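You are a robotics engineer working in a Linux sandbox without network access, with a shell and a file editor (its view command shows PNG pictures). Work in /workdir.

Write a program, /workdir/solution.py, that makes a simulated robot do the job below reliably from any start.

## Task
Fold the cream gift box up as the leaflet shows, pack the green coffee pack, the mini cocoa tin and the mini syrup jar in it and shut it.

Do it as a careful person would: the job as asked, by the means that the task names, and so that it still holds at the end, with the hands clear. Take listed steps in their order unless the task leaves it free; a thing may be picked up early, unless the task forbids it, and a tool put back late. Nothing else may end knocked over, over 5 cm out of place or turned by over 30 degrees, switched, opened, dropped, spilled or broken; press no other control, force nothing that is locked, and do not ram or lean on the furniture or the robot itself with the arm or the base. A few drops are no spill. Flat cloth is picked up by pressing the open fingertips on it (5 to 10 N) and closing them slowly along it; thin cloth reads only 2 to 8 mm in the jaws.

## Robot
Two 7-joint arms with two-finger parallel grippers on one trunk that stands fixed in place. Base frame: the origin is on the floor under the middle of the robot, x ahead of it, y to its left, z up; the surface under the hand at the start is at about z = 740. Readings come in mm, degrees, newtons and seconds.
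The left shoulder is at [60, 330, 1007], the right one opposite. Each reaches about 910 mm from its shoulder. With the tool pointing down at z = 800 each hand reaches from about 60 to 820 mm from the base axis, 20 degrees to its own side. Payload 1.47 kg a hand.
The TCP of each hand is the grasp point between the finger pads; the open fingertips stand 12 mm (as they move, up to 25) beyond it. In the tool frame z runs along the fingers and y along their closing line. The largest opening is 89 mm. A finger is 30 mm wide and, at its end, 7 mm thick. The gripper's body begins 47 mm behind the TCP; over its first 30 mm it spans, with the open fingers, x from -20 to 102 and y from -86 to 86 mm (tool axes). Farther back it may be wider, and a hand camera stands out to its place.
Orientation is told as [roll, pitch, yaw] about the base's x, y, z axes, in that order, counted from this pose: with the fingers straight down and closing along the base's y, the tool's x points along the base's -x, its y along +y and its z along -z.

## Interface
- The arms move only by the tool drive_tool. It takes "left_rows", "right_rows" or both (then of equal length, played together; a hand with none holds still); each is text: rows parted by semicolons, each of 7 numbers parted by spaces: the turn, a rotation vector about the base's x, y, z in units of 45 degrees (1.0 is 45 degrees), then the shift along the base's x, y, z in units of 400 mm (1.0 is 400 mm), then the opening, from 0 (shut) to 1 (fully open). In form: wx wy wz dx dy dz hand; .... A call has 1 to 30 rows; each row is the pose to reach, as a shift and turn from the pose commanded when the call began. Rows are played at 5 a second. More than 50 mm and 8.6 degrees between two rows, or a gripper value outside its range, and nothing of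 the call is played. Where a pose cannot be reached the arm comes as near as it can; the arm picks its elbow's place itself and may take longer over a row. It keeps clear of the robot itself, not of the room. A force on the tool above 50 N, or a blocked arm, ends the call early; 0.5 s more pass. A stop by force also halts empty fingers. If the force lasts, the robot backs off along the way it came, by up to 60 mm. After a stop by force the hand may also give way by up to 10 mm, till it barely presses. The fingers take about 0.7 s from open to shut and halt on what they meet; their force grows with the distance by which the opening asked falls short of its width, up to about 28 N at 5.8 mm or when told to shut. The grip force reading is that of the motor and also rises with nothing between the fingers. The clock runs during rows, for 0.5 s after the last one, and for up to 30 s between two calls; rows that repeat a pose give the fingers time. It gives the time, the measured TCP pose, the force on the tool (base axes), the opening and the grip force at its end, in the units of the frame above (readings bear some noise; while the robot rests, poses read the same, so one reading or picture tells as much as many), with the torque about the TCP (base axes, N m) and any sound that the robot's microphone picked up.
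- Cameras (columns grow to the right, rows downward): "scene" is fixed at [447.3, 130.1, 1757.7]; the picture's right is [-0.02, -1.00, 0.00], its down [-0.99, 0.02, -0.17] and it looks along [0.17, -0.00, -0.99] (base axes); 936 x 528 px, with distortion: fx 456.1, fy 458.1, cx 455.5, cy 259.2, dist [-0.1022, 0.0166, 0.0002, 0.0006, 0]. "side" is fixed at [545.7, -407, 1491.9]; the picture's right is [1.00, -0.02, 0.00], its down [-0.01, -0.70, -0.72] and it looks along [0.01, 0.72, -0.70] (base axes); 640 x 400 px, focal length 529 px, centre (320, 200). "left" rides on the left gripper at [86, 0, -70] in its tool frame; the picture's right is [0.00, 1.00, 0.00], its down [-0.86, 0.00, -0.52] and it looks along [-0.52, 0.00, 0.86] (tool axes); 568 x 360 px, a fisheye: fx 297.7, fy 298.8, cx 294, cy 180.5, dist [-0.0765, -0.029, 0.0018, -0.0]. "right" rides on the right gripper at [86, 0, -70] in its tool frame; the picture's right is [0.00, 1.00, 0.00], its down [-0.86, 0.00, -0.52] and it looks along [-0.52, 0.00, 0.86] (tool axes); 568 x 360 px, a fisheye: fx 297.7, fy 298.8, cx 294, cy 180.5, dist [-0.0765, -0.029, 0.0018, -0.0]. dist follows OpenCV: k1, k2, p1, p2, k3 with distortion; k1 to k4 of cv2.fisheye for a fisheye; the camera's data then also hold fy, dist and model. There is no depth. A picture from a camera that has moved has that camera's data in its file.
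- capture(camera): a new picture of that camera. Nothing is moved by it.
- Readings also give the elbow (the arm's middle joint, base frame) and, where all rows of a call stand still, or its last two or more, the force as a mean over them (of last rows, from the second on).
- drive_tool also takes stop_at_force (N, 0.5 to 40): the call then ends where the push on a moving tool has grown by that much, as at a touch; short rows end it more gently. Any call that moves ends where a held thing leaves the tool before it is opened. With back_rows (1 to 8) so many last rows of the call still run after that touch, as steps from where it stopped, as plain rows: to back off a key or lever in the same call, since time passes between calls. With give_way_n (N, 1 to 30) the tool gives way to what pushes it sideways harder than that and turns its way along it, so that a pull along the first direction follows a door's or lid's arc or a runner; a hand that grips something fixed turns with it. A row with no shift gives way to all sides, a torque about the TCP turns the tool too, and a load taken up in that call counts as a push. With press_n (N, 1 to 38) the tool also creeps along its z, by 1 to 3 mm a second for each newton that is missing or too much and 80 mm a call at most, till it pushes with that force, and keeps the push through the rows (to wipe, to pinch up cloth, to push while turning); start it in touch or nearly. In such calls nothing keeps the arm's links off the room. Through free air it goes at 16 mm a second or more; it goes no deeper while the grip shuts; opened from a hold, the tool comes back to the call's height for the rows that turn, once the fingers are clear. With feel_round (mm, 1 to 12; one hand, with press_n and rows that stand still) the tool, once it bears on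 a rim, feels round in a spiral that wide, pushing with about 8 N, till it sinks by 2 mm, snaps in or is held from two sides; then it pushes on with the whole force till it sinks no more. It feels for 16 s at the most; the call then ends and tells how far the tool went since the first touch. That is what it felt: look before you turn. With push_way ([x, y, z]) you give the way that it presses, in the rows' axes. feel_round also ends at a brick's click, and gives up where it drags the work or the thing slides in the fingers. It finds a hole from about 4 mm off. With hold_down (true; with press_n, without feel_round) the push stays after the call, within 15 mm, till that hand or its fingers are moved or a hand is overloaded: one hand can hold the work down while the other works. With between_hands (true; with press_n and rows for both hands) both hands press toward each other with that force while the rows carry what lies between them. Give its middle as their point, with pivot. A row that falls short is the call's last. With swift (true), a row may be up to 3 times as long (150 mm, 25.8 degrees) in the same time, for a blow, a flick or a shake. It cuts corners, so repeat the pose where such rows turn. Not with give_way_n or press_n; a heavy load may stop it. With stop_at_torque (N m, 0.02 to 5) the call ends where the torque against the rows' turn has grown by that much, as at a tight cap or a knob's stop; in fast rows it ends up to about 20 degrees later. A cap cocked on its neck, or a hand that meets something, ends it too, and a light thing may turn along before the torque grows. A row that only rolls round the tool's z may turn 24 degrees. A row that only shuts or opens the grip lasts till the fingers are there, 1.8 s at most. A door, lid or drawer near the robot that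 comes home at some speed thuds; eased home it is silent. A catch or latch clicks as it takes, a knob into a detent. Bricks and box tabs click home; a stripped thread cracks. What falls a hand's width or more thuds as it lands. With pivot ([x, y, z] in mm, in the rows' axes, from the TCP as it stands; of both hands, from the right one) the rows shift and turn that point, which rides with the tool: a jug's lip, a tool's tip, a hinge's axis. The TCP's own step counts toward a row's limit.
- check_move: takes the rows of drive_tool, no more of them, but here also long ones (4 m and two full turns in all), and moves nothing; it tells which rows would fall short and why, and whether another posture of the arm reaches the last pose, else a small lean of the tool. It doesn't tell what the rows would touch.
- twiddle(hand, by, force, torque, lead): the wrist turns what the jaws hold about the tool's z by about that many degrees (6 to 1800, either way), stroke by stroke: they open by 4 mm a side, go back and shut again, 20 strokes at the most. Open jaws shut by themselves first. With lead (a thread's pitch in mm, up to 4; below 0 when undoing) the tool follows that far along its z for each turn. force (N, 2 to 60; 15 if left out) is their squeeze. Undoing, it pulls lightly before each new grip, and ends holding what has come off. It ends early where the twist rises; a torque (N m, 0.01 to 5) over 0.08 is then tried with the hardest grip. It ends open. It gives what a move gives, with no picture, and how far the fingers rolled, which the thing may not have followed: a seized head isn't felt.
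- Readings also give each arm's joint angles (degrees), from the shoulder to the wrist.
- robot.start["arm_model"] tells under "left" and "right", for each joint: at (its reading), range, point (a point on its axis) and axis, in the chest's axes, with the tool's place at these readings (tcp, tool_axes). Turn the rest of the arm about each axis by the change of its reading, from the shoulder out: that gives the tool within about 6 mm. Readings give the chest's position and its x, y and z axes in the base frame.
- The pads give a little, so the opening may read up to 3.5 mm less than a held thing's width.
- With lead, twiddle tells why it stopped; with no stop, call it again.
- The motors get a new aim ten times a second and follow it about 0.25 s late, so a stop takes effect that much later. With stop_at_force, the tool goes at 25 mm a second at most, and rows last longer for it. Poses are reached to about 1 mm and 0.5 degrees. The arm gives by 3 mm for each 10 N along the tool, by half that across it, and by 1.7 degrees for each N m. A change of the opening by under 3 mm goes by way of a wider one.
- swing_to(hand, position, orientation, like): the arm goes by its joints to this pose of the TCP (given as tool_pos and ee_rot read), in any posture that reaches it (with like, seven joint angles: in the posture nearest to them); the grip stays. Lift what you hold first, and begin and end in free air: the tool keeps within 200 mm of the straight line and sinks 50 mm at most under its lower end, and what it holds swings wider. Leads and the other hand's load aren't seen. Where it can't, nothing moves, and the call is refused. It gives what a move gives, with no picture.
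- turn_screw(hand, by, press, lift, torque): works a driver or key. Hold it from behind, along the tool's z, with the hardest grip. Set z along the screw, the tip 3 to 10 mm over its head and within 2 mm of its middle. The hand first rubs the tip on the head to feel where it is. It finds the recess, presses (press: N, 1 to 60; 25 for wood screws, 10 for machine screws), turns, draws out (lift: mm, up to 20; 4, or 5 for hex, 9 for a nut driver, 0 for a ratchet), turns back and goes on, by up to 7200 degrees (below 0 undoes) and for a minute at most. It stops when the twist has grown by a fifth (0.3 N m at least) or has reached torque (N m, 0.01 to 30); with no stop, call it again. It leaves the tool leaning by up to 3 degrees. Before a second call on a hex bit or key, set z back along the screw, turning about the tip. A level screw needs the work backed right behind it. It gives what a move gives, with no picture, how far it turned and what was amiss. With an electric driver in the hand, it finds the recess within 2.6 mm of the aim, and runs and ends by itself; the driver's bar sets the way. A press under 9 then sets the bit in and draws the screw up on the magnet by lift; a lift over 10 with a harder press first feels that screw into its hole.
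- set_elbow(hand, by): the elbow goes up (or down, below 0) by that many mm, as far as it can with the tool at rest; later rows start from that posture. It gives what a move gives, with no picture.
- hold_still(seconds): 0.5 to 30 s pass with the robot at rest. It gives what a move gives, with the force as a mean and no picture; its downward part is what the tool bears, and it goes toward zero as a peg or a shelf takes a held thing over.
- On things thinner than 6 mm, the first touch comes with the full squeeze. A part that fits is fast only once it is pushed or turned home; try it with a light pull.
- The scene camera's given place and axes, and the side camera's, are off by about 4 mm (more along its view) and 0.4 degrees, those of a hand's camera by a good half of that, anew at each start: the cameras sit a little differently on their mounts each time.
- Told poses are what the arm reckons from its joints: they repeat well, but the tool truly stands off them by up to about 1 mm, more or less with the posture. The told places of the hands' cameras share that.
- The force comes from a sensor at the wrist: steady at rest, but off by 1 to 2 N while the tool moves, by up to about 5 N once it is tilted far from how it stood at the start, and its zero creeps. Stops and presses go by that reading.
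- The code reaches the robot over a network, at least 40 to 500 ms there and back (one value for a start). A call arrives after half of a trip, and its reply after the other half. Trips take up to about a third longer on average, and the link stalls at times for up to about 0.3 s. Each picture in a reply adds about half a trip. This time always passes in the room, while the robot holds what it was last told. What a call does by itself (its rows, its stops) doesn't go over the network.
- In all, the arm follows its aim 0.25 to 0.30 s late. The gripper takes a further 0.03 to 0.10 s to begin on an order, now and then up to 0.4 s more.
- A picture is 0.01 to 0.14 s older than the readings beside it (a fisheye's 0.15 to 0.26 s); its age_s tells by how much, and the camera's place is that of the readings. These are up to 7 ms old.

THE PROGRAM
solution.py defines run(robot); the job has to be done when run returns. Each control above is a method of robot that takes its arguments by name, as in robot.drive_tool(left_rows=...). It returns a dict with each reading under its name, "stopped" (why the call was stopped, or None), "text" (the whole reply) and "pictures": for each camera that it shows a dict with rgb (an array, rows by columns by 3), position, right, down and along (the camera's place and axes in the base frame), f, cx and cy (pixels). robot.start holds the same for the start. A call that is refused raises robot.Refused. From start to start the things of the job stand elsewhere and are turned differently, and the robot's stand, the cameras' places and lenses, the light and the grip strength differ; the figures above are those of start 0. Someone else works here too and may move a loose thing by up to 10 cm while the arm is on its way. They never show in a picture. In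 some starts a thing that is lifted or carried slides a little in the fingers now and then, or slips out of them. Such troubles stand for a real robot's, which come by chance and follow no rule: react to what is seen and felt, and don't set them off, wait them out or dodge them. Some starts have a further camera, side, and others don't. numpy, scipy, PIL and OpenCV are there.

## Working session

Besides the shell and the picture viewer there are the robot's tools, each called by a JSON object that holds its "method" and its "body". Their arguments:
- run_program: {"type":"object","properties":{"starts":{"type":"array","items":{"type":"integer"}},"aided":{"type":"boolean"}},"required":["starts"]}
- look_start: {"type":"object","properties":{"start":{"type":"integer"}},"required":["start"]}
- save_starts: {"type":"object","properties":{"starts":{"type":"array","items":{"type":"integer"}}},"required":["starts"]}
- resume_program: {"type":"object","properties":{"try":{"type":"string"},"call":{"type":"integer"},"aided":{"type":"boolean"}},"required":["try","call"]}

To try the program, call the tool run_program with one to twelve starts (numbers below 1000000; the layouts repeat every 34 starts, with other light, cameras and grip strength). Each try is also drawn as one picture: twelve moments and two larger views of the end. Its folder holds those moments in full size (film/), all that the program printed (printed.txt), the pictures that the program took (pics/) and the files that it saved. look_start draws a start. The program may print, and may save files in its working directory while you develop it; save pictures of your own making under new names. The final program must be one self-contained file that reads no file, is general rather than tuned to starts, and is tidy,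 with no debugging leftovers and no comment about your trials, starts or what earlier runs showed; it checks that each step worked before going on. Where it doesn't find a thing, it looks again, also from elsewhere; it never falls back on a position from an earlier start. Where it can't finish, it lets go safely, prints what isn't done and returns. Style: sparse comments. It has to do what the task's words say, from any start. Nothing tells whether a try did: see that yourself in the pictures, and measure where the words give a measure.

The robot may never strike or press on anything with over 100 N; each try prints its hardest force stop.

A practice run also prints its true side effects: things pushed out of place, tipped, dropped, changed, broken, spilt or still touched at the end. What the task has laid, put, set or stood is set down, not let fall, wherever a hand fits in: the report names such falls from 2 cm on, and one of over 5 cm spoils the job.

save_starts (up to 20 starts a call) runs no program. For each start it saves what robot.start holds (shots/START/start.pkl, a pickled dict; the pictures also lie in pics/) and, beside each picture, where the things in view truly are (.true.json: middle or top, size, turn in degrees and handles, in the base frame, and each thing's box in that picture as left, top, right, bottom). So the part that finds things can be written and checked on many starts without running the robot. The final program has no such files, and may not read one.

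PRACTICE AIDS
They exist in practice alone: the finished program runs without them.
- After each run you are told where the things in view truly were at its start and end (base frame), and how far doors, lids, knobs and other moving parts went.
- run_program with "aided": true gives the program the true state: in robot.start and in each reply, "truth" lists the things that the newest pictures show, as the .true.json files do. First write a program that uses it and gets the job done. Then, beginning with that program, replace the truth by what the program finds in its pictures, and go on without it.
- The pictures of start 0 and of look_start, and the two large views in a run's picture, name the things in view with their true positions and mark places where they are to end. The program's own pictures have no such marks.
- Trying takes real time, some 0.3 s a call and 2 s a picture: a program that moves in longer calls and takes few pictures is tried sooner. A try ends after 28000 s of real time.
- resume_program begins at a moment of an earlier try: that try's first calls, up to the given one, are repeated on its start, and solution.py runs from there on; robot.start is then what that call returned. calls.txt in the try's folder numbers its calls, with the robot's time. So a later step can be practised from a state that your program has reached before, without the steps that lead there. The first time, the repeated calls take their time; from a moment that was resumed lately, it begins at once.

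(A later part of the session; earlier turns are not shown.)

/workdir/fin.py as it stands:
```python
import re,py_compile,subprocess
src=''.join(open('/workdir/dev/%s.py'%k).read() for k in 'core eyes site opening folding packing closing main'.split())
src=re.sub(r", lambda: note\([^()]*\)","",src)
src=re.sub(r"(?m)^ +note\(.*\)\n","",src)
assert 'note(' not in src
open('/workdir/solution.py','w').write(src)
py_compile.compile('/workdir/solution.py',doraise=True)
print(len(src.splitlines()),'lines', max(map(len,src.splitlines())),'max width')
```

```bash
cd /workdir; grep -H "bears\|lifted\|Trouble\| ! " runs/087_*/log.txt | cut -c1-150; cat dev/folding.py
```

```text
runs/087_start20/log.txt:bears lag 19 L c24 t51 F[-2.4 -0.2 37.3] gap0.0/22.0  box[490, 233, 741] 20 t0
runs/087_start20/log.txt:lifted R c41 t75 F[0.4 0.5 0.1] gap26.0/0.1 F=57 box[492, 233, 741] 21 t0
runs/087_start201/log.txt:bears lag 19 L c26 t55 F[ 0.1 -0.5 38.5] gap0.0/21.9  box[402, 175, 741] -1 t0
runs/087_start201/log.txt:lifted R c43 t80 F[ 0.1 -0.4 -0.4] gap25.6/0.1 F=58 box[403, 175, 741] 0 t0
runs/087_start202/log.txt:bears lag 26 L c29 t54 F[ 0.   0.2 38.7] gap0.0/19.3  box[581, 76, 741] 23 t0
runs/087_start202/log.txt:lifted R c44 t77 F[-0.2 -0.1 -0.6] gap25.5/0.1 F=58 box[583, 77, 741] 24 t0
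runs/087_start205/log.txt:bears lag 31 R c26 t52 F[-3.  -3.2 35.2] gap0.0/21.7  box[570, 143, 741] -26 t0
runs/087_start205/log.txt:lifted L c42 t75 F[0. 0. 0.] gap25.5/0.1 F=57 box[573, 143, 741] -27 t0
runs/087_start218/log.txt:bears lag 28 R c25 t51 F[-3.5 -3.5 29.3] gap0.0/14.7  box[551, 214, 741] -33 t0
runs/087_start218/log.txt:lifted L c41 t73 F[-0.2  0.1  0. ] gap25.9/0.0 F=57 box[554, 213, 741] -35 t0
runs/087_start314/log.txt:bears lag 25 L c25 t61 F[-1.4 -0.4 36.2] gap0.0/22.1  box[552, 104, 741] 8 t0
runs/087_start314/log.txt:lifted R c43 t92 F[-0.1 -0.2  0. ] gap25.7/0.1 F=57 box[554, 104, 741] 9 t0


def stand_off(R, normal):
    """How far the shut fingers stand out from their tip's middle along a direction."""
    return max(normal @ R @ p for x in (-1, 1) for y in (-1, 1) for p in ([15 * x, 6 * y, 0], [8 * x, 13 * y, -10]))


def hold_front(site, h):
    """Sees to it that this hand holds the front wall upright, and gives its pose."""
    rig = site.rig
    if not rig.holder('front wall'):
        bring_home(site)
    if rig.holder('front wall') != h:
        box, side = site.box, SIDE[h]
        astride = front_grip(box, 60 * side, side, 24, lean=7)
        rig.enter(h, [backed(astride, 70), astride], later=[tipped(box, astride, 32), leaned(box, astride, 58), astride])
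        rig.go(h, astride, step=25, touch=15)
        rig.take(h, 'front wall', 1.2, 5)
        rig.release(OTHER[h], 24, 90)
    return rig.cmd[h]


def raise_back(site):
    """Creases the back wall's hinge by tipping the base up, then bends that wall well past upright."""
    grip = hold_front(site, 'right')
    rig, box = site.rig, site.box

    def push(angle, r, below=0):
        return box.at([HALF_DEPTH + r * cos(angle), 40, r * sin(angle) - below], rot(X, -35) @ tool(-Z, X), 0, tip(0, -15))

    def pushes(*steps):
        return [push(*step) for step in steps]

    pin = pin_path(box, 73, 50, rot(Y, 22) @ rot(X, -28) @ tool(-Z, X))
    rig.perform('left', ('left', pin, 25, lambda: rig.press('left', 30)),
                ('right', [tipped(box, grip, a) for a in (*range(10, 91, 10), 80, 70, 60, 50, 40)], 18, lambda: note(rig, 'tipped', 'right')),
                ('left', [pin[-1], shifted(pin[-1], 6 * Z)], 8),
                ('left', [backed(pin[-1], 65), push(50, 240)], 40),
                ('right', [tipped(box, grip, a) for a in (30, 20, 10, 0)], 18),
                ('left', pushes((38, 220), (35, 208, 20), *[(a, 196, 22) for a in (40, 50, 60, 70)]), 20),
                ('right', [leaned(box, grip, 70)], 20),
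                ('left', pushes((80, 196, 22), (90, 196, 30)), 20),
                ('right', [leaned(box, grip, 45)], 20),
                ('left', pushes((98, 150), (105, 115), (115, 110)), 20),
                ('left', pushes((125, 110), (135, 110), (143, 110), (148, 110)), 8, lambda: note(rig, 'pushed', 'left')),
                ('left', pushes((130, 110), (115, 110), (100, 110), (85, 110), (80, 150), (75, 196), (75, 230)), 20),
                ('right', [grip], 20))
    site.loose.add('lid')
    site.confirm('back', 68, 52)
    shift = home_of(site).o - box.o
    if np.linalg.norm(shift) > 25:
        rig.park('left')
        rig.move('right', shift, step=15)
        site.place(Frame(box.o + shift, box.R))


def ear_sweep(box, side, end, wall_angle):
    """The shut fingertips push an ear of the front (end -1) or back (end 1) wall round its hinge."""
    hinge = np.array([end * HALF_DEPTH, side * EAR_HINGE, CARD / 2])
    up = np.array([end * cos(wall_angle), 0, sin(wall_angle)])
    inward = np.array([-end * sin(wall_angle), 0, cos(wall_angle)])
    path = []
    for a in (*range(-20, 141, 20), 155):
        along, normal = cos(a) * side * Y + sin(a) * inward, cos(a) * inward - sin(a) * side * Y
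        toward = np.interp(a, [60, 140], [0, 20]) * (end > 0)
        R = leaning(side, rot(Z, .7 * side * toward) @ (-side * Y), 45, toward)
        u, v, w = hinge + 20 * up + 30 * along - (stand_off(R, normal) + CARD / 2) * normal
        path.append(box.at([u, v, max(w, lowest(R, 0) + 4)], R, 0))
    return path


def fold_side(site, side):
    """Turns both ears of one side in, then tips the base to get under the side wall and raises that."""
    h, other = HAND[side], HAND[-side]
    grip = hold_front(site, other)
    site.locate()
    rig, box = site.rig, site.box

    def at(u, v, w, lean=45, point=None):
        return box.at([u, side * v, w], leaning(side, -side * Y, lean), 0, point)

    def under(v, w, lean=45):
        return at(-22, v, w, lean, tip(0, 15))

    rear, front = ear_sweep(box, side, 1, site.angles['back']), ear_sweep(box, side, -1, 90)
    rise = [under(HALF_WIDTH + r * cos(a), r * sin(a), lean)
            for a, r, lean in ((22, 97, 45), (34, 96, 45), (47, 96, 42), (60, 97, 36), (74, 97, 30), (88, 97, 25))]
    rig.perform(h, (h, [at(95, 175, 65), *rear], 14, lambda: note(rig, 'rear', h)),
                (h, [*rear[-2:3:-1], at(0, 160, 40), at(-75, 160, 40)], 25),
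                (h, front, 14, lambda: note(rig, 'front', h)),
                (h, [*front[-2:3:-1], at(-25, 170, 45), under(220, 55), under(218, 26)], 25),
                (other, [tipped(box, grip, 16), tipped(box, grip, 32)], 18),
                (h, [under(190, 26)], 15),
                (other, [leaned(box, grip, 58)], 10),
                (h, rise, 14, lambda: note(rig, 'risen', h)),
                (h, [*rise[-2:1:-1], under(185, 70, 40), under(185, 110, 35)], 25),
                (other, [grip], 20))
    site.shape({h + ' front ear': 83, h + ' back ear': 76})
    site.confirm(h + ' wall', 36, 18)


def draw_down(site, h, floor, rest, forward=0.):
    """Moves a pinch down, free of sideways load, until the fingertips are this low or the push is high."""
    rig, R = site.rig, site.box.R
    for _ in range(14):
        f = R.T @ (rig.force(h) - rest)
        if rig.point(h, tip(0))[2] < TABLE + floor or f[2] > 41:
            break
        rig.move(h, R @ [f[0] / 5 - forward, np.clip(f[1] / 2, -2, 2), -5 if f[2] < 22 else -2.5], step=3)
    rig.bear(h, 5, rest)


def take_ears(site):
    """The right hand pinches both ears of its side and draws the back one down, which sets its wall upright."""
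    hold_front(site, 'left')
    rig = site.rig

    def at(u, w, gap, v=EAR_HINGE):
        return site.box.at([u, -v, w], leaning(-1, -X, 0, 9), gap)

    for attempt in range(3):
        site.locate()
        rig.enter('right', [at(7, 80, 30, 96), at(7, 26, 30), at(0, 0, 0)])
        rig.go('right', at(7, 27, 30, 96), step=20, touch=15)
        rest = rig.force('right')
        rig.go('right', at(7, 27, 10), step=4)
        rig.take('right', 'pair of ears', 1.5, 6.5)
        draw_down(site, 'right', max(8, 28 - .75 * (90 - site.angles['back'])), rest, 1)
        note(rig, 'ears', 'right')
        front, ears = (site.box.into(rig.point(h, tip(0))) for h in HANDS)
        site.place(site.box.sub([front[0] + HALF_DEPTH, ears[1] + EAR_HINGE, 0]))
        if site.gauge('back', 86) > 80:
            rig.release('left', 24, 90)
            return site.confirm('front', 90, 80)
        rig.release('right', 30, 70)
        site.gauge('back', 68)
        site.gauge('left wall', 30)
    raise Trouble('the back wall could not be drawn upright')


def roll_over(site, side):
    """Stands a side wall up, rolls its inner wall over the ears and presses the tabs into their slots."""
    rig, box, h = site.rig, site.box, HAND[side]

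    def at(v, w, gap, lean=0, point=None, u=-4, yaw=0):
        return box.at([u, side * v, w], leaning(side, rot(Z, side * yaw) @ -X, lean, 8), gap, point)

    def heel(v, w, lean, yaw):
        return at(v, w, 0, lean, tip(0, 15 * sin(yaw), -side * 14 * cos(yaw)) - 10 * Z, -12, yaw)

    def inner(v, w, lean, gap, u=-12, yaw=0):
        return at(v, w, gap, lean, tip(gap, 0, -side * (gap / 2 + 3)), u, yaw)

    def approach(yaw):
        if h + ' rim' in site.angles:
            return [heel(150, 28, 20, yaw), heel(125, 45, 15, .6 * yaw), inner(100, 62, 8, 20), inner(80, 60, 0, 36)]
        rise = [heel(HALF_WIDTH + r * cos(a), r * sin(a), lean, yaw * min(1, 1.4 - a / 100)) for a, r, lean in
                ((14, 130, 20), (18, 102, 24), (30, 98, 30), (45, 96, 34), (60, 96, 32), (75, 96, 28), (88, 96, 25))]
        return rise + [inner(90 - r * sin(a) + 5 * cos(a), 54 + r * cos(a), lean, gap, yaw=yaw * max(60 - a, 0) / 140)
                       for a, r, lean, gap in ((20, 38, 20, 10), (40, 35, 15, 20), (60, 31, 10, 28), (80, 28, 5, 36))]

    down = [inner(63, 54, 0, 36), *[inner(63, w, 0, 36, -4) for w in (42, 30, 18)]]
    clicks = rig.clicks
    for attempt in range(3):
        path = rig.enter(h, *[approach(yaw) + down for yaw in (70, 0, 90)], later=[at(89, 100, 0)]).path
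        rig.go(h, *path[:-8], step=14)
        rig.go(h, *path[-8:], step=8)
        note(rig, 'down', h)
        site.shape({h + ' ' + part: angle for part, angle in LOCKED.items()})
        rest = rig.force(h)
        rig.go(h, *[at(EAR_HINGE - .25 * (gap - 10), 18, gap) for gap in (28, 28, 20, 20, 14, 14, 10, 10)], step=4)
        if rig.grip(h, 6.3) < 11.5:
            note(rig, 'squeezed', h)
            draw_down(site, h, 13, rest)
        note(rig, 'drawn', h)
        rig.grip(h, 16)
        rig.go(h, at(89, 16, 30), at(89, 66, 30), step=15)
        rig.grip(h, 0)
        note(rig, 'let go', h)
        rest = rig.force(h)
        rig.go(h, at(89, 60, 0), step=10)
        if rig.feel(h, -Z, 3, 8, 2):
            rig.bear(h, 20 if rig.clicks > clicks else 28, rest)
        note(rig, 'rim at %.1f' % (rig.point(h, tip(0))[2] - TABLE), h)
        rig.go(h, at(89, 64, 0), at(89, 100, 0), step=15)
        if rig.clicks > clicks:
            return site.locked.add(h)
    raise Trouble('the tabs of the %s wall did not click home' % h)


def side_grip(box, side, gap=0.):
    return box.at([-12, side * EAR_HINGE, 38], leaning(side, -X, 0, 16), gap)


def hold_side(site, side, later=()):
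    rig, h = site.rig, HAND[side]
    astride = side_grip(site.box, side, 28)
    rig.enter(h, [backed(astride, 50), astride, *later])
    rig.go(h, astride, step=25, touch=15)
    rig.take(h, 'side wall', 8, 11.5)
    rig.move(h, -3 * Z)


def set_straight(site, free=()):
    """Finds the box. If it has been moved from its place, a hand slides it back by a side wall."""
    rig, home = site.rig, site.home
    site.locate(free)
    turn = wrap(home.yaw - site.box.yaw)
    if site.angles.get('lid', 0) > 15 or np.linalg.norm(site.box.o - home.o) < 25 and abs(turn) < 8:
        return
    rig.park(*HANDS)
    site.locate(HANDS)
    frames = [site.box] + route(site, home, turn)[0]
    slides = {side: [shifted(side_grip(frame, side), -2 * Z) for frame in frames] for side in HAND}
    side = max(HAND, key=lambda side: rig.choose(HAND[side], [[backed(slides[side][0], 50)] + slides[side]]).score)
    hold_side(site, side, slides[side])
    rig.go(HAND[side], *slides[side], step=12, turn=4)
    site.place(home)
    rig.release(HAND[side], 24, 60)
    rig.park(HAND[side])
    site.locate(HANDS)


def lock_left(site):
    if 'left' not in site.locked:
        take_ears(site)
        roll_over(site, 1)


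def lock_right(site):
    rig = site.rig
    if 'right' not in site.locked:
        site.locate()
        hold_side(site, 1)
        if rig.holder('pair of ears'):
            rig.release('right', 30, 90)
        site.loose.discard('front')
        site.shape({'front': 84, 'back': 85})
        site.locate()
        roll_over(site, -1)
        rig.release('left', 28, 70)
    site.home = Frame.flat(*site.box.o[:2], 0)
    rig.park('right')
```

```bash
cd /workdir; python3 fin.py; cp solution.py tmp/final_v3.py; sed -n 314,330p solution.py
```

```text
1786 lines 136 max width
        self.go(h, backed(self.cmd[h], far), step=25)

    def bear(self, h, force, rest=0.):
        """Gives way, or pushes on, until the hand bears down with this force and has no sideways load."""
        for _ in range(9):
            f = self.force(h) - rest
            step = np.clip([f[0] / 2.2, f[1] / 2.2, (f[2] - force) / 2.6], -5, 5)
            # A stretched arm is soft, and counts as blocked once it lags far behind its aim.
            lag = np.linalg.norm(self.cmd[h][0] + step - self.pose(h)[0])
            if abs(f[2] - force) < 3.5 and np.hypot(*f[:2]) < 2.5 or lag > 32:
                break
            self.move(h, step, step=2.5)

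    def feel(self, h, way, force, far, step):
        """Steps along a direction until the push, read at rest, has grown by force."""
        rest = self.force(h)
        for _ in range(int(far / step) + 1):
```

{"method": "run_program", "body": {"starts": [224,225,226,227,228,229,230,231,232,233,252,239]}}

```text
start 224: the program ran to its end; ended at 427 s after 233 calls; force stops 1, the hardest at 53 N; side effects: none; picture: runs/088_start224/film.png
truly, at the start (base frame, mm): cream gift box middle [489.0, 233.0, 741.0], turned -70.0 degrees; green coffee pack middle [724.0, 505.0, 756.0], turned -91.0 degrees; cream gift box inside top [493.0, 234.0, 743.0], turned -70.0 degrees; mini cocoa tin middle [449.0, 559.0, 758.0], turned -128.0 degrees; mini syrup jar middle [541.0, 556.0, 760.0], turned -9.0 degrees; cream gift box right front ear middle [457.0, 101.0, 741.0], turned to -0.0 degrees (shut 90.0, open 0.0); cream gift box right wall top middle [540.0, 94.0, 741.0], turned to -0.0 degrees (shut 90.0, open 0.0); cream gift box right outer wall middle [530.0, 121.0, 741.0], turned to -0.0 degrees (shut 90.0, open 0.0); cream gift box right inner wall middle [550.0, 68.0, 741.0], turned to 0.0 degrees (shut 90.0, open 0.0); cream gift box front wall middle [417.0, 206.0, 741.0], turned to 0.0 degrees (shut 90.0, open 0.0); cream gift box right back ear middle [599.0, 153.0, 741.0], turned to 0.0 degrees (shut 90.0, open 0.0); cream gift box left inner wall middle [429.0, 398.0, 741.0], turned to 0.0 degrees (shut 90.0, open 0.0); cream gift box left wall top middle [439.0, 372.0, 741.0], turned to -0.0 degrees (shut 90.0, open 0.0); cream gift box back wall middle [562.0, 259.0, 741.0], turned to -0.0 degrees (shut 90.0, open 0.0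); cream gift box left outer wall middle [449.0, 344.0, 741.0], turned to -0.0 degrees (shut 90.0, open 0.0); cream gift box right lid wing middle [668.0, 191.0, 741.0], turned to 0.0 degrees (shut 90.0, open 0.0)
truly, at the end (base frame, mm): cream gift box middle [469.0, 74.0, 741.0], turned -91.0 degrees; green coffee pack middle [724.0, 505.0, 756.0], turned -91.0 degrees; cream gift box inside top [473.0, 74.0, 743.0], turned -91.0 degrees; mini cocoa tin middle [449.0, 559.0, 758.0], turned -128.0 degrees; mini syrup jar middle [541.0, 556.0, 760.0], turned -9.0 degrees; cream gift box left inner wall middle [471.0, 178.0, 799.0], turned to 65.4 degrees (shut 90.0, open 0.0); cream gift box left front ear middle [416.0, 170.0, 774.0], turned to 76.9 degrees (shut 90.0, open 0.0); cream gift box left wall top middle [471.0, 200.0, 785.0], turned to 36.5 degrees (shut 90.0, open 0.0); cream gift box left outer wall middle [471.0, 184.0, 761.0], turned to 51.0 degrees (shut 90.0, open 0.0); cream gift box left lid wing middle [559.0, 173.0, 836.0], turned to 0.7 degrees (shut 90.0, open 0.0); cream gift box left back ear middle [511.0, 168.0, 772.0], turned to 76.9 degrees (shut 90.0, open 0.0); cream gift box front wall middle [399.0, 76.0, 759.0], turned to 42.4 degrees (shut 90.0, open 0.0); cream gift box tuck flap middle [583.0, 72.0, 902.0], turned to -0.4 degrees (shut 90.0, open 0.0); cream gift box lid middle [557.0, 72.0, 836.0], turned to 0.1 degrees (shut 90.0, open 0.0); cream gift box back wall middle [530.0, 73.0, 765.0], turned to 68.6 degrees (shut 90.0, open 0.0); cream gift box right inner wall middle [465.0, -90.0, 783.0], turned to 1.3 degrees (shut 90.0, open 0.0)
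truly, parts that move: cream gift box right front ear turns from 90 (shut) to 0 (open) degrees: -0 at the start, -0 to 154.4 on the way, 78.2 at the end; cream gift box right wall top turns from 90 (shut) to 0 (open) degrees: -0 at the start, -0 to 7.3 on the way, 1.2 at the end; cream gift box right outer wall turns from 90 (shut) to 0 (open) degrees: -0 at the start, -0 to 83.9 on the way, 29.7 at the end; cream gift box right inner wall turns from 90 (shut) to 0 (open) degrees: 0 at the start, 0 to 6.3 on the way, 1.3 at the end; cream gift box front wall turns from 90 (shut) to 0 (open) degrees: 0 at the start, 0 to 91.9 on the way, 42.4 at the end; cream gift box right back ear turns from 90 (shut) to 0 (open) degrees: 0 at the start, -0.7 to 149.1 on the way, 76 at the end; cream gift box left inner wall turns from 90 (shut) to 0 (open) degrees: 0 at the start, 0 to 113.6 on the way, 65.4 at the end; cream gift box left wall top turns from 90 (shut) to 0 (open) degrees: -0 at the start, -0 to 67.7 on the way, 36.5 at the end
Trouble in the step "lock the left wall": a move was stopped: stopped in row 20 (left hand): the force on the tool passed its limit at 53 N (the readings are from after the stop); the commanded pose is now the measured one
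Trouble in the step "lock the left wall": the box was lost from sight
Trouble in the step "lock the left wall": the box was lost from sight
Trouble in the step "lock the left wall": the box was lost from sight
Not done: lock the left wall, lock the right wall, pack the coffee pack, pack the cocoa tin, pack the syrup jar, bend the tuck flap, fold the right wing, fold the left wing, shut the lid

start 225: the program ran to its end; ended at 755 s after 449 calls; force stops 0; side effects: none; picture: runs/088_start225/film.png
truly, at the start (base frame, mm): cream gift box middle [601.0, 145.0, 741.0], turned 28.0 degrees; green coffee pack middle [780.0, 438.0, 756.0], turned -94.0 degrees; cream gift box inside top [599.0, 149.0, 743.0], turned 28.0 degrees; mini cocoa tin middle [660.0, 414.0, 758.0], turned 177.0 degrees; mini syrup jar middle [725.0, 319.0, 760.0], turned 59.0 degrees; cream gift box left front ear middle [539.0, 25.0, 741.0], turned to -0.0 degrees (shut 90.0, open 0.0); cream gift box left outer wall middle [497.0, 88.0, 741.0], turned to -0.0 degrees (shut 90.0, open 0.0); cream gift box left wall top middle [471.0, 75.0, 741.0], turned to -0.0 degrees (shut 90.0, open 0.0); cream gift box left inner wall middle [447.0, 61.0, 741.0], turned to 0.0 degrees (shut 90.0, open 0.0); cream gift box front wall middle [638.0, 78.0, 741.0], turned to 0.0 degrees (shut 90.0, open 0.0); cream gift box left back ear middle [467.0, 158.0, 741.0], turned to 0.0 degrees (shut 90.0, open 0.0); cream gift box back wall middle [565.0, 213.0, 741.0], turned to -0.0 degrees (shut 90.0, open 0.0); cream gift box right front ear middle [736.0, 132.0, 741.0], turned to -0.0 degrees (shut 90.0, open 0.0); cream gift box tuck flap middle [495.0, 342.0, 741.0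], turned to -0.0 degrees (shut 90.0, open 0.0); cream gift box left lid wing middle [440.0, 232.0, 741.0], turned to 0.0 degrees (shut 90.0, open 0.0); cream gift box right outer wall middle [706.0, 202.0, 741.0], turned to -0.0 degrees (shut 90.0, open 0.0)
truly, at the end (base frame, mm): cream gift box middle [469.0, 10.0, 741.0], turned -89.0 degrees; green coffee pack middle [475.0, -38.0, 759.0], turned -87.0 degrees; cream gift box inside top [473.0, 10.0, 743.0], turned -89.0 degrees; mini cocoa tin middle [493.0, 20.0, 761.0], turned 145.0 degrees; mini syrup jar middle [457.0, 52.0, 763.0], turned 30.0 degrees; cream gift box left wall top middle [467.0, 100.0, 792.0], turned to 90.9 degrees (shut 90.0, open 0.0); cream gift box left front ear middle [435.0, 99.0, 768.0], turned to 89.4 degrees (shut 90.0, open 0.0); cream gift box left outer wall middle [467.0, 103.0, 767.0], turned to 89.4 degrees (shut 90.0, open 0.0); cream gift box left lid wing middle [466.0, 92.0, 774.0], turned to 89.0 degrees (shut 90.0, open 0.0); cream gift box left inner wall middle [467.0, 96.0, 768.0], turned to 88.3 degrees (shut 90.0, open 0.0); cream gift box left back ear middle [495.0, 101.0, 765.0], turned to 89.4 degrees (shut 90.0, open 0.0); cream gift box lid middle [469.0, 10.0, 792.0], turned to 89.0 degrees (shut 90.0, open 0.0); cream gift box tuck flap middle [420.0, 8.0, 770.0], turned to 90.0 degrees (shut 90.0, open 0.0); cream gift box front wall middle [415.0, 8.0, 767.0], turned to 84.2 degrees (shut 90.0, open 0.0); cream gift box right wall top middle [471.0, -80.0, 792.0], turned to 92.7 degrees (shut 90.0, open 0.0); cream gift box right front ear middle [440.0, -81.0, 768.0], turned to 89.4 degrees (shut 90.0, open 0.0)
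truly, parts that move: cream gift box left front ear turns from 90 (shut) to 0 (open) degrees: -0 at the start, -0 to 152.5 on the way, 89.4 at the end; cream gift box left outer wall turns from 90 (shut) to 0 (open) degrees: -0 at the start, -0 to 90.4 on the way, 89.4 at the end; cream gift box left wall top turns from 90 (shut) to 0 (open) degrees: -0 at the start, -0 to 95.2 on the way, 90.9 at the end; cream gift box left inner wall turns from 90 (shut) to 0 (open) degrees: 0 at the start, 0 to 105.1 on the way, 88.3 at the end; cream gift box front wall turns from 90 (shut) to 0 (open) degrees: 0 at the start, 0 to 92.7 on the way, 84.2 at the end; cream gift box left back ear turns from 90 (shut) to 0 (open) degrees: 0 at the start, -5.5 to 151.7 on the way, 89.4 at the end; cream gift box back wall turns from 90 (shut) to 0 (open) degrees: -0 at the start, -0 to 140 on the way, 91.5 at the end; cream gift box right front ear turns from 90 (shut) to 0 (open) degrees: -0 at the start, -0 to 148.9 on the way, 89.4 at the end
Trouble in the step "shut the lid": the lid did not stay shut
The box is folded, packed and shut.

start 226: the program ran to its end; ended at 612 s after 385 calls; force stops 0; side effects: none; picture: runs/088_start226/film.png
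truly, at the start (base frame, mm): cream gift box middle [419.0, 63.0, 741.0], turned -89.0 degrees; green coffee pack middle [573.0, 323.0, 756.0], turned 172.0 degrees; cream gift box inside top [423.0, 63.0, 743.0], turned -89.0 degrees; mini cocoa tin middle [405.0, 369.0, 758.0], turned 152.0 degrees; mini syrup jar middle [489.0, 377.0, 760.0], turned -24.0 degrees; cream gift box right back ear middle [496.0, -48.0, 741.0], turned to 0.0 degrees (shut 90.0, open 0.0); cream gift box right outer wall middle [421.0, -56.0, 741.0], turned to -0.0 degrees (shut 90.0, open 0.0); cream gift box back wall middle [496.0, 64.0, 741.0], turned to -0.0 degrees (shut 90.0, open 0.0); cream gift box right wall top middle [421.0, -85.0, 741.0], turned to -0.0 degrees (shut 90.0, open 0.0); cream gift box right inner wall middle [422.0, -113.0, 741.0], turned to 0.0 degrees (shut 90.0, open 0.0); cream gift box right lid wing middle [574.0, -35.0, 741.0], turned to 0.0 degrees (shut 90.0, open 0.0); cream gift box right front ear middle [345.0, -50.0, 741.0], turned to -0.0 degrees (shut 90.0, open 0.0); cream gift box lid middle [571.0, 66.0, 741.0], turned to -0.0 degrees (shut 90.0, open 0.0); cream gift box front wall middle [342.0, 62.0, 741.0], turned to 0.0 degrees (shut 90.0, open 0.0); cream gift box left back ear middle [493.0, 176.0, 741.0], turned to 0.0 degrees (shut 90.0, open 0.0); cream gift box tuck flap middle [643.0, 67.0, 741.0], turned to -0.0 degrees (shut 90.0, open 0.0)
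truly, at the end (base frame, mm): cream gift box middle [442.0, -37.0, 741.0], turned -89.0 degrees; green coffee pack middle [448.0, -85.0, 759.0], turned 91.0 degrees; cream gift box inside top [446.0, -37.0, 743.0], turned -89.0 degrees; mini cocoa tin middle [465.0, -29.0, 761.0], turned 125.0 degrees; mini syrup jar middle [426.0, 5.0, 763.0], turned -83.0 degrees; cream gift box left wall top middle [440.0, 53.0, 793.0], turned to 90.1 degrees (shut 90.0, open 0.0); cream gift box left front ear middle [408.0, 52.0, 768.0], turned to 89.4 degrees (shut 90.0, open 0.0); cream gift box right wall top middle [444.0, -128.0, 792.0], turned to 92.0 degrees (shut 90.0, open 0.0); cream gift box left outer wall middle [440.0, 56.0, 767.0], turned to 89.4 degrees (shut 90.0, open 0.0); cream gift box left lid wing middle [440.0, 45.0, 774.0], turned to 89.0 degrees (shut 90.0, open 0.0); cream gift box right front ear middle [412.0, -128.0, 768.0], turned to 89.4 degrees (shut 90.0, open 0.0); cream gift box left inner wall middle [440.0, 49.0, 768.0], turned to 89.1 degrees (shut 90.0, open 0.0); cream gift box right outer wall middle [444.0, -131.0, 767.0], turned to 89.4 degrees (shut 90.0, open 0.0); cream gift box left back ear middle [469.0, 53.0, 765.0], turned to 89.4 degrees (shut 90.0, open 0.0); cream gift box right lid wing middle [443.0, -120.0, 774.0], turned to 88.7 degrees (shut 90.0, open 0.0); cream gift box right inner wall middle [444.0, -124.0, 768.0], turned to 87.2 degrees (shut 90.0, open 0.0)
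truly, parts that move: cream gift box right back ear turns from 90 (shut) to 0 (open) degrees: 0 at the start, -0.8 to 146.5 on the way, 89.4 at the end; cream gift box right outer wall turns from 90 (shut) to 0 (open) degrees: -0 at the start, -0 to 90.5 on the way, 89.4 at the end; cream gift box back wall turns from 90 (shut) to 0 (open) degrees: -0 at the start, -0 to 139.4 on the way, 91.5 at the end; cream gift box right wall top turns from 90 (shut) to 0 (open) degrees: -0 at the start, -0 to 94.1 on the way, 92 at the end; cream gift box right inner wall turns from 90 (shut) to 0 (open) degrees: 0 at the start, 0 to 108.7 on the way, 87.2 at the end; cream gift box right lid wing turns from 90 (shut) to 0 (open) degrees: 0 at the start, -1.3 to 172 on the way, 88.7 at the end; cream gift box right front ear turns from 90 (shut) to 0 (open) degrees: -0 at the start, -0 to 153.1 on the way, 89.4 at the end; cream gift box lid turns from 90 (shut) to 0 (open) degrees: -0 at the start, -0 to 89.2 on the way, 89.2 at the end
The box is folded, packed and shut.

start 227: the program ran to its end; ended at 709 s after 442 calls; force stops 0; side effects: none; picture: runs/088_start227/film.png
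truly, at the start (base frame, mm): cream gift box middle [515.0, 46.0, 741.0], turned -99.0 degrees; green coffee pack middle [745.0, 361.0, 756.0], turned -112.0 degrees; cream gift box inside top [519.0, 45.0, 743.0], turned -99.0 degrees; mini cocoa tin middle [596.0, 288.0, 758.0], turned 69.0 degrees; mini syrup jar middle [566.0, 378.0, 760.0], turned 48.0 degrees; cream gift box right outer wall middle [496.0, -71.0, 741.0], turned to -0.0 degrees (shut 90.0, open 0.0); cream gift box right wall top middle [491.0, -100.0, 741.0], turned to -0.0 degrees (shut 90.0, open 0.0); cream gift box right back ear middle [572.0, -77.0, 741.0], turned to 0.0 degrees (shut 90.0, open 0.0); cream gift box right front ear middle [422.0, -53.0, 741.0], turned to -0.0 degrees (shut 90.0, open 0.0); cream gift box right inner wall middle [487.0, -128.0, 741.0], turned to 0.0 degrees (shut 90.0, open 0.0); cream gift box back wall middle [591.0, 34.0, 741.0], turned to -0.0 degrees (shut 90.0, open 0.0); cream gift box front wall middle [439.0, 58.0, 741.0], turned to 0.0 degrees (shut 90.0, open 0.0); cream gift box right lid wing middle [650.0, -77.0, 741.0], turned to 0.0 degrees (shut 90.0, open 0.0); cream gift box lid middle [665.0, 22.0, 741.0], turned to -0.0 degrees (shut 90.0, open 0.0); cream gift box left outer wall middle [533.0, 164.0, 741.0], turned to -0.0 degrees (shut 90.0, open 0.0); cream gift box left back ear middle [607.0, 145.0, 741.0], turned to 0.0 degrees (shut 90.0, open 0.0)
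truly, at the end (base frame, mm): cream gift box middle [463.0, -30.0, 741.0], turned -91.0 degrees; green coffee pack middle [465.0, -79.0, 759.0], turned 89.0 degrees; cream gift box inside top [467.0, -30.0, 743.0], turned -91.0 degrees; mini cocoa tin middle [486.0, -20.0, 761.0], turned 36.0 degrees; mini syrup jar middle [449.0, 16.0, 763.0], turned -16.0 degrees; cream gift box left wall top middle [464.0, 61.0, 792.0], turned to 90.6 degrees (shut 90.0, open 0.0); cream gift box left front ear middle [432.0, 61.0, 768.0], turned to 89.4 degrees (shut 90.0, open 0.0); cream gift box left outer wall middle [464.0, 64.0, 767.0], turned to 89.4 degrees (shut 90.0, open 0.0); cream gift box left lid wing middle [463.0, 53.0, 774.0], turned to 89.0 degrees (shut 90.0, open 0.0); cream gift box right wall top middle [461.0, -120.0, 792.0], turned to 92.7 degrees (shut 90.0, open 0.0); cream gift box left inner wall middle [464.0, 57.0, 768.0], turned to 88.6 degrees (shut 90.0, open 0.0); cream gift box right front ear middle [430.0, -119.0, 768.0], turned to 89.4 degrees (shut 90.0, open 0.0); cream gift box left back ear middle [493.0, 60.0, 765.0], turned to 89.4 degrees (shut 90.0, open 0.0); cream gift box right outer wall middle [461.0, -123.0, 767.0], turned to 89.4 degrees (shut 90.0, open 0.0); cream gift box right lid wing middle [461.0, -112.0, 774.0], turned to 89.3 degrees (shut 90.0, open 0.0); cream gift box right inner wall middle [461.0, -116.0, 767.0], turned to 86.5 degrees (shut 90.0, open 0.0)
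truly, parts that move: cream gift box right outer wall turns from 90 (shut) to 0 (open) degrees: -0 at the start, -0 to 90.5 on the way, 89.4 at the end; cream gift box right wall top turns from 90 (shut) to 0 (open) degrees: -0 at the start, -0 to 94.5 on the way, 92.7 at the end; cream gift box right back ear turns from 90 (shut) to 0 (open) degrees: 0 at the start, -0.7 to 151.4 on the way, 89.4 at the end; cream gift box right front ear turns from 90 (shut) to 0 (open) degrees: -0 at the start, -0 to 154.5 on the way, 89.4 at the end; cream gift box right inner wall turns from 90 (shut) to 0 (open) degrees: 0 at the start, 0 to 109 on the way, 86.5 at the end; cream gift box back wall turns from 90 (shut) to 0 (open) degrees: -0 at the start, -0 to 139.7 on the way, 91.5 at the end; cream gift box front wall turns from 90 (shut) to 0 (open) degrees: 0 at the start, 0 to 92.4 on the way, 84.1 at the end; cream gift box right lid wing turns from 90 (shut) to 0 (open) degrees: 0 at the start, -1.3 to 172 on the way, 89.3 at the end
Trouble in the step "pack the syrup jar": the syrup jar is not in the fingers: they read 0.0 mm
The box is folded, packed and shut.

start 228: the program ran to its end; ended at 654 s after 390 calls; force stops 0; side effects: none; picture: runs/088_start228/film.png
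truly, at the start (base frame, mm): cream gift box middle [402.0, 100.0, 741.0], turned -94.0 degrees; green coffee pack middle [612.0, 364.0, 756.0], turned 35.0 degrees; cream gift box inside top [406.0, 100.0, 743.0], turned -94.0 degrees; mini cocoa tin middle [494.0, 324.0, 758.0], turned -133.0 degrees; mini syrup jar middle [493.0, 399.0, 760.0], turned 158.0 degrees; cream gift box right back ear middle [471.0, -17.0, 741.0], turned to 0.0 degrees (shut 90.0, open 0.0); cream gift box right outer wall middle [395.0, -19.0, 741.0], turned to -0.0 degrees (shut 90.0, open 0.0); cream gift box right wall top middle [393.0, -48.0, 741.0], turned to 0.0 degrees (shut 90.0, open 0.0); cream gift box right lid wing middle [549.0, -10.0, 741.0], turned to 0.0 degrees (shut 90.0, open 0.0); cream gift box right inner wall middle [391.0, -76.0, 741.0], turned to 0.0 degrees (shut 90.0, open 0.0); cream gift box back wall middle [479.0, 95.0, 741.0], turned to -0.0 degrees (shut 90.0, open 0.0); cream gift box lid middle [554.0, 90.0, 741.0], turned to -0.0 degrees (shut 90.0, open 0.0); cream gift box right front ear middle [320.0, -7.0, 741.0], turned to -0.0 degrees (shut 90.0, open 0.0); cream gift box left inner wall middle [413.0, 276.0, 741.0], turned to 0.0 degrees (shut 90.0, open 0.0); cream gift box left front ear middle [334.0, 217.0, 741.0], turned to -0.0 degrees (shut 90.0, open 0.0); cream gift box left wall top middle [412.0, 248.0, 741.0], turned to 0.0 degrees (shut 90.0, open 0.0)
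truly, at the end (base frame, mm): cream gift box middle [465.0, -34.0, 741.0], turned -89.0 degrees; green coffee pack middle [468.0, -83.0, 759.0], turned -89.0 degrees; cream gift box inside top [469.0, -34.0, 743.0], turned -89.0 degrees; mini cocoa tin middle [488.0, -24.0, 761.0], turned -164.0 degrees; mini syrup jar middle [452.0, 11.0, 763.0], turned 99.0 degrees; cream gift box left wall top middle [464.0, 56.0, 793.0], turned to 88.9 degrees (shut 90.0, open 0.0); cream gift box left front ear middle [432.0, 56.0, 768.0], turned to 89.4 degrees (shut 90.0, open 0.0); cream gift box right wall top middle [466.0, -124.0, 792.0], turned to 90.7 degrees (shut 90.0, open 0.0); cream gift box left outer wall middle [464.0, 59.0, 767.0], turned to 89.4 degrees (shut 90.0, open 0.0); cream gift box right front ear middle [434.0, -125.0, 768.0], turned to 89.4 degrees (shut 90.0, open 0.0); cream gift box left lid wing middle [463.0, 48.0, 773.0], turned to 88.9 degrees (shut 90.0, open 0.0); cream gift box left inner wall middle [464.0, 52.0, 768.0], turned to 90.3 degrees (shut 90.0, open 0.0); cream gift box right outer wall middle [466.0, -128.0, 767.0], turned to 89.4 degrees (shut 90.0, open 0.0); cream gift box right lid wing middle [465.0, -117.0, 773.0], turned to 88.9 degrees (shut 90.0, open 0.0); cream gift box left back ear middle [492.0, 56.0, 765.0], turned to 89.4 degrees (shut 90.0, open 0.0); cream gift box right inner wall middle [466.0, -121.0, 768.0], turned to 88.5 degrees (shut 90.0, open 0.0)
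truly, parts that move: cream gift box right back ear turns from 90 (shut) to 0 (open) degrees: 0 at the start, -0.7 to 147.3 on the way, 89.4 at the end; cream gift box right outer wall turns from 90 (shut) to 0 (open) degrees: -0 at the start, -0 to 90.5 on the way, 89.4 at the end; cream gift box right wall top turns from 90 (shut) to 0 (open) degrees: 0 at the start, 0 to 93.1 on the way, 90.7 at the end; cream gift box right lid wing turns from 90 (shut) to 0 (open) degrees: 0 at the start, -1.3 to 172 on the way, 88.9 at the end; cream gift box right inner wall turns from 90 (shut) to 0 (open) degrees: 0 at the start, 0 to 103 on the way, 88.5 at the end; cream gift box back wall turns from 90 (shut) to 0 (open) degrees: -0 at the start, -0 to 139.6 on the way, 91.5 at the end; cream gift box lid turns from 90 (shut) to 0 (open) degrees: -0 at the start, -0 to 89.5 on the way, 89.5 at the end; cream gift box right front ear turns from 90 (shut) to 0 (open) degrees: -0 at the start, -0 to 162.6 on the way, 89.4 at the end
The box is folded, packed and shut.

start 229: the program ran to its end; ended at 643 s after 389 calls; force stops 0; side effects: none; picture: runs/088_start229/film.png
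truly, at the start (base frame, mm): cream gift box middle [472.0, 62.0, 741.0], turned -86.0 degrees; green coffee pack middle [530.0, 395.0, 756.0], turned 152.0 degrees; cream gift box inside top [476.0, 62.0, 743.0], turned -86.0 degrees; mini cocoa tin middle [627.0, 255.0, 758.0], turned -124.0 degrees; mini syrup jar middle [419.0, 287.0, 760.0], turned -25.0 degrees; cream gift box front wall middle [395.0, 57.0, 741.0], turned to 0.0 degrees (shut 90.0, open 0.0); cream gift box right outer wall middle [480.0, -57.0, 741.0], turned to -0.0 degrees (shut 90.0, open 0.0); cream gift box back wall middle [549.0, 67.0, 741.0], turned to -0.0 degrees (shut 90.0, open 0.0); cream gift box right front ear middle [404.0, -55.0, 741.0], turned to -0.0 degrees (shut 90.0, open 0.0); cream gift box right wall top middle [482.0, -86.0, 741.0], turned to -0.0 degrees (shut 90.0, open 0.0); cream gift box right back ear middle [555.0, -45.0, 741.0], turned to 0.0 degrees (shut 90.0, open 0.0); cream gift box right inner wall middle [484.0, -114.0, 741.0], turned to 0.0 degrees (shut 90.0, open 0.0); cream gift box left outer wall middle [464.0, 181.0, 741.0], turned to -0.0 degrees (shut 90.0, open 0.0); cream gift box left front ear middle [389.0, 169.0, 741.0], turned to -0.0 degrees (shut 90.0, open 0.0); cream gift box lid middle [624.0, 72.0, 741.0], turned to -0.0 degrees (shut 90.0, open 0.0); cream gift box left back ear middle [540.0, 179.0, 741.0], turned to 0.0 degrees (shut 90.0, open 0.0)
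truly, at the end (base frame, mm): cream gift box middle [464.0, -35.0, 741.0], turned -89.0 degrees; green coffee pack middle [470.0, -83.0, 759.0], turned 91.0 degrees; cream gift box inside top [468.0, -35.0, 743.0], turned -89.0 degrees; mini cocoa tin middle [489.0, -28.0, 761.0], turned -154.0 degrees; mini syrup jar middle [449.0, 8.0, 763.0], turned -55.0 degrees; cream gift box left wall top middle [462.0, 55.0, 793.0], turned to 90.2 degrees (shut 90.0, open 0.0); cream gift box left front ear middle [430.0, 54.0, 768.0], turned to 89.4 degrees (shut 90.0, open 0.0); cream gift box right wall top middle [466.0, -125.0, 792.0], turned to 91.6 degrees (shut 90.0, open 0.0); cream gift box left outer wall middle [462.0, 58.0, 767.0], turned to 89.4 degrees (shut 90.0, open 0.0); cream gift box right front ear middle [434.0, -126.0, 768.0], turned to 89.4 degrees (shut 90.0, open 0.0); cream gift box left lid wing middle [462.0, 47.0, 773.0], turned to 89.4 degrees (shut 90.0, open 0.0); cream gift box left inner wall middle [462.0, 51.0, 768.0], turned to 88.9 degrees (shut 90.0, open 0.0); cream gift box right outer wall middle [466.0, -129.0, 767.0], turned to 89.4 degrees (shut 90.0, open 0.0); cream gift box left back ear middle [491.0, 56.0, 765.0], turned to 89.4 degrees (shut 90.0, open 0.0); cream gift box right lid wing middle [466.0, -117.0, 773.0], turned to 89.3 degrees (shut 90.0, open 0.0); cream gift box right inner wall middle [466.0, -122.0, 768.0], turned to 87.6 degrees (shut 90.0, open 0.0)
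truly, parts that move: cream gift box front wall turns from 90 (shut) to 0 (open) degrees: 0 at the start, 0 to 91.8 on the way, 83.9 at the end; cream gift box right outer wall turns from 90 (shut) to 0 (open) degrees: -0 at the start, -0 to 90.5 on the way, 89.4 at the end; cream gift box back wall turns from 90 (shut) to 0 (open) degrees: -0 at the start, -0 to 139.7 on the way, 91.5 at the end; cream gift box right front ear turns from 90 (shut) to 0 (open) degrees: -0 at the start, -0 to 157.5 on the way, 89.4 at the end; cream gift box right wall top turns from 90 (shut) to 0 (open) degrees: -0 at the start, -0 to 94 on the way, 91.6 at the end; cream gift box right back ear turns from 90 (shut) to 0 (open) degrees: 0 at the start, -0.7 to 150.2 on the way, 89.4 at the end; cream gift box right inner wall turns from 90 (shut) to 0 (open) degrees: 0 at the start, 0 to 108.7 on the way, 87.6 at the end; cream gift box left outer wall turns from 90 (shut) to 0 (open) degrees: -0 at the start, -0 to 90.5 on the way, 89.4 at the end
The box is folded, packed and shut.

start 230: the program ran to its end; ended at 637 s after 403 calls; force stops 0; side effects: none; picture: runs/088_start230/film.png
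truly, at the start (base frame, mm): cream gift box middle [480.0, 58.0, 741.0], turned -67.0 degrees; green coffee pack middle [677.0, 351.0, 756.0], turned 99.0 degrees; cream gift box inside top [484.0, 60.0, 743.0], turned -67.0 degrees; mini cocoa tin middle [626.0, 425.0, 758.0], turned 114.0 degrees; mini syrup jar middle [541.0, 392.0, 760.0], turned 39.0 degrees; cream gift box front wall middle [409.0, 28.0, 741.0], turned to 0.0 degrees (shut 90.0, open 0.0); cream gift box right front ear middle [455.0, -74.0, 741.0], turned to -0.0 degrees (shut 90.0, open 0.0); cream gift box right outer wall middle [527.0, -51.0, 741.0], turned to -0.0 degrees (shut 90.0, open 0.0); cream gift box right wall top middle [538.0, -78.0, 741.0], turned to -0.0 degrees (shut 90.0, open 0.0); cream gift box left front ear middle [366.0, 132.0, 741.0], turned to -0.0 degrees (shut 90.0, open 0.0); cream gift box right inner wall middle [549.0, -103.0, 741.0], turned to 0.0 degrees (shut 90.0, open 0.0); cream gift box left inner wall middle [411.0, 220.0, 741.0], turned to -0.0 degrees (shut 90.0, open 0.0); cream gift box back wall middle [551.0, 89.0, 741.0], turned to -0.0 degrees (shut 90.0, open 0.0); cream gift box left outer wall middle [433.0, 168.0, 741.0], turned to -0.0 degrees (shut 90.0, open 0.0); cream gift box right back ear middle [594.0, -15.0, 741.0], turned to 0.0 degrees (shut 90.0, open 0.0); cream gift box left wall top middle [422.0, 194.0, 741.0], turned to -0.0 degrees (shut 90.0, open 0.0)
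truly, at the end (base frame, mm): cream gift box middle [469.0, -38.0, 741.0], turned -88.0 degrees; green coffee pack middle [476.0, -86.0, 759.0], turned 91.0 degrees; cream gift box inside top [473.0, -38.0, 743.0], turned -88.0 degrees; mini cocoa tin middle [493.0, -33.0, 761.0], turned 59.0 degrees; mini syrup jar middle [455.0, 5.0, 763.0], turned 10.0 degrees; cream gift box left wall top middle [466.0, 52.0, 793.0], turned to 90.3 degrees (shut 90.0, open 0.0); cream gift box right wall top middle [472.0, -128.0, 792.0], turned to 92.2 degrees (shut 90.0, open 0.0); cream gift box left front ear middle [434.0, 51.0, 768.0], turned to 89.4 degrees (shut 90.0, open 0.0); cream gift box right front ear middle [441.0, -130.0, 768.0], turned to 89.4 degrees (shut 90.0, open 0.0); cream gift box left outer wall middle [466.0, 55.0, 767.0], turned to 89.4 degrees (shut 90.0, open 0.0); cream gift box left lid wing middle [466.0, 44.0, 773.0], turned to 89.1 degrees (shut 90.0, open 0.0); cream gift box left inner wall middle [466.0, 48.0, 768.0], turned to 88.9 degrees (shut 90.0, open 0.0); cream gift box right outer wall middle [473.0, -132.0, 767.0], turned to 89.4 degrees (shut 90.0, open 0.0); cream gift box right lid wing middle [472.0, -121.0, 773.0], turned to 89.2 degrees (shut 90.0, open 0.0); cream gift box right inner wall middle [472.0, -125.0, 768.0], turned to 87.0 degrees (shut 90.0, open 0.0); cream gift box left back ear middle [495.0, 53.0, 765.0], turned to 89.4 degrees (shut 90.0, open 0.0)
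truly, parts that move: cream gift box front wall turns from 90 (shut) to 0 (open) degrees: 0 at the start, 0 to 92.8 on the way, 84 at the end; cream gift box right front ear turns from 90 (shut) to 0 (open) degrees: -0 at the start, -0 to 153.7 on the way, 89.4 at the end; cream gift box right outer wall turns from 90 (shut) to 0 (open) degrees: -0 at the start, -0 to 90.5 on the way, 89.4 at the end; cream gift box right wall top turns from 90 (shut) to 0 (open) degrees: -0 at the start, -0 to 94.6 on the way, 92.2 at the end; cream gift box left front ear turns from 90 (shut) to 0 (open) degrees: -0 at the start, -0 to 153.1 on the way, 89.4 at the end; cream gift box right inner wall turns from 90 (shut) to 0 (open) degrees: 0 at the start, 0 to 107.6 on the way, 87 at the end; cream gift box left inner wall turns from 90 (shut) to 0 (open) degrees: -0 at the start, -0 to 105.1 on the way, 88.9 at the end; cream gift box back wall turns from 90 (shut) to 0 (open) degrees: -0 at the start, -0 to 139.8 on the way, 91.5 at the end
The box is folded, packed and shut.

start 231: the program ran to its end; ended at 631 s after 377 calls; force stops 0; side effects: none; picture: runs/088_start231/film.png
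truly, at the start (base frame, mm): cream gift box middle [516.0, 137.0, 741.0], turned -85.0 degrees; green coffee pack middle [639.0, 342.0, 756.0], turned 77.0 degrees; cream gift box inside top [520.0, 137.0, 743.0], turned -85.0 degrees; mini cocoa tin middle [556.0, 439.0, 758.0], turned -43.0 degrees; mini syrup jar middle [475.0, 391.0, 760.0], turned 164.0 degrees; cream gift box right front ear middle [451.0, 18.0, 741.0], turned to -0.0 degrees (shut 90.0, open 0.0); cream gift box right outer wall middle [527.0, 18.0, 741.0], turned to -0.0 degrees (shut 90.0, open 0.0); cream gift box right wall top middle [529.0, -11.0, 741.0], turned to -0.0 degrees (shut 90.0, open 0.0); cream gift box right inner wall middle [532.0, -38.0, 741.0], turned to 0.0 degrees (shut 90.0, open 0.0); cream gift box front wall middle [440.0, 130.0, 741.0], turned to 0.0 degrees (shut 90.0, open 0.0); cream gift box right back ear middle [601.0, 32.0, 741.0], turned to 0.0 degrees (shut 90.0, open 0.0); cream gift box back wall middle [593.0, 144.0, 741.0], turned to -0.0 degrees (shut 90.0, open 0.0); cream gift box left front ear middle [431.0, 242.0, 741.0], turned to -0.0 degrees (shut 90.0, open 0.0); cream gift box left inner wall middle [501.0, 312.0, 741.0], turned to 0.0 degrees (shut 90.0, open 0.0); cream gift box right lid wing middle [678.0, 50.0, 741.0], turned to 0.0 degrees (shut 90.0, open 0.0); cream gift box left wall top middle [503.0, 284.0, 741.0], turned to -0.0 degrees (shut 90.0, open 0.0)
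truly, at the end (base frame, mm): cream gift box middle [468.0, 13.0, 741.0], turned -88.0 degrees; green coffee pack middle [476.0, -38.0, 759.0], turned -88.0 degrees; cream gift box inside top [472.0, 14.0, 743.0], turned -88.0 degrees; mini cocoa tin middle [492.0, 23.0, 761.0], turned -76.0 degrees; mini syrup jar middle [454.0, 57.0, 763.0], turned 135.0 degrees; cream gift box left wall top middle [466.0, 104.0, 793.0], turned to 88.1 degrees (shut 90.0, open 0.0); cream gift box left front ear middle [433.0, 103.0, 768.0], turned to 89.4 degrees (shut 90.0, open 0.0); cream gift box left outer wall middle [465.0, 107.0, 767.0], turned to 89.4 degrees (shut 90.0, open 0.0); cream gift box left lid wing middle [465.0, 96.0, 774.0], turned to 89.2 degrees (shut 90.0, open 0.0); cream gift box left inner wall middle [466.0, 100.0, 768.0], turned to 91.1 degrees (shut 90.0, open 0.0); cream gift box left back ear middle [494.0, 104.0, 765.0], turned to 89.4 degrees (shut 90.0, open 0.0); cream gift box lid middle [469.0, 13.0, 792.0], turned to 89.0 degrees (shut 90.0, open 0.0); cream gift box tuck flap middle [419.0, 12.0, 769.0], turned to 89.9 degrees (shut 90.0, open 0.0); cream gift box front wall middle [414.0, 12.0, 767.0], turned to 83.5 degrees (shut 90.0, open 0.0); cream gift box right wall top middle [471.0, -77.0, 793.0], turned to 89.6 degrees (shut 90.0, open 0.0); cream gift box right front ear middle [439.0, -78.0, 768.0], turned to 89.4 degrees (shut 90.0, open 0.0)
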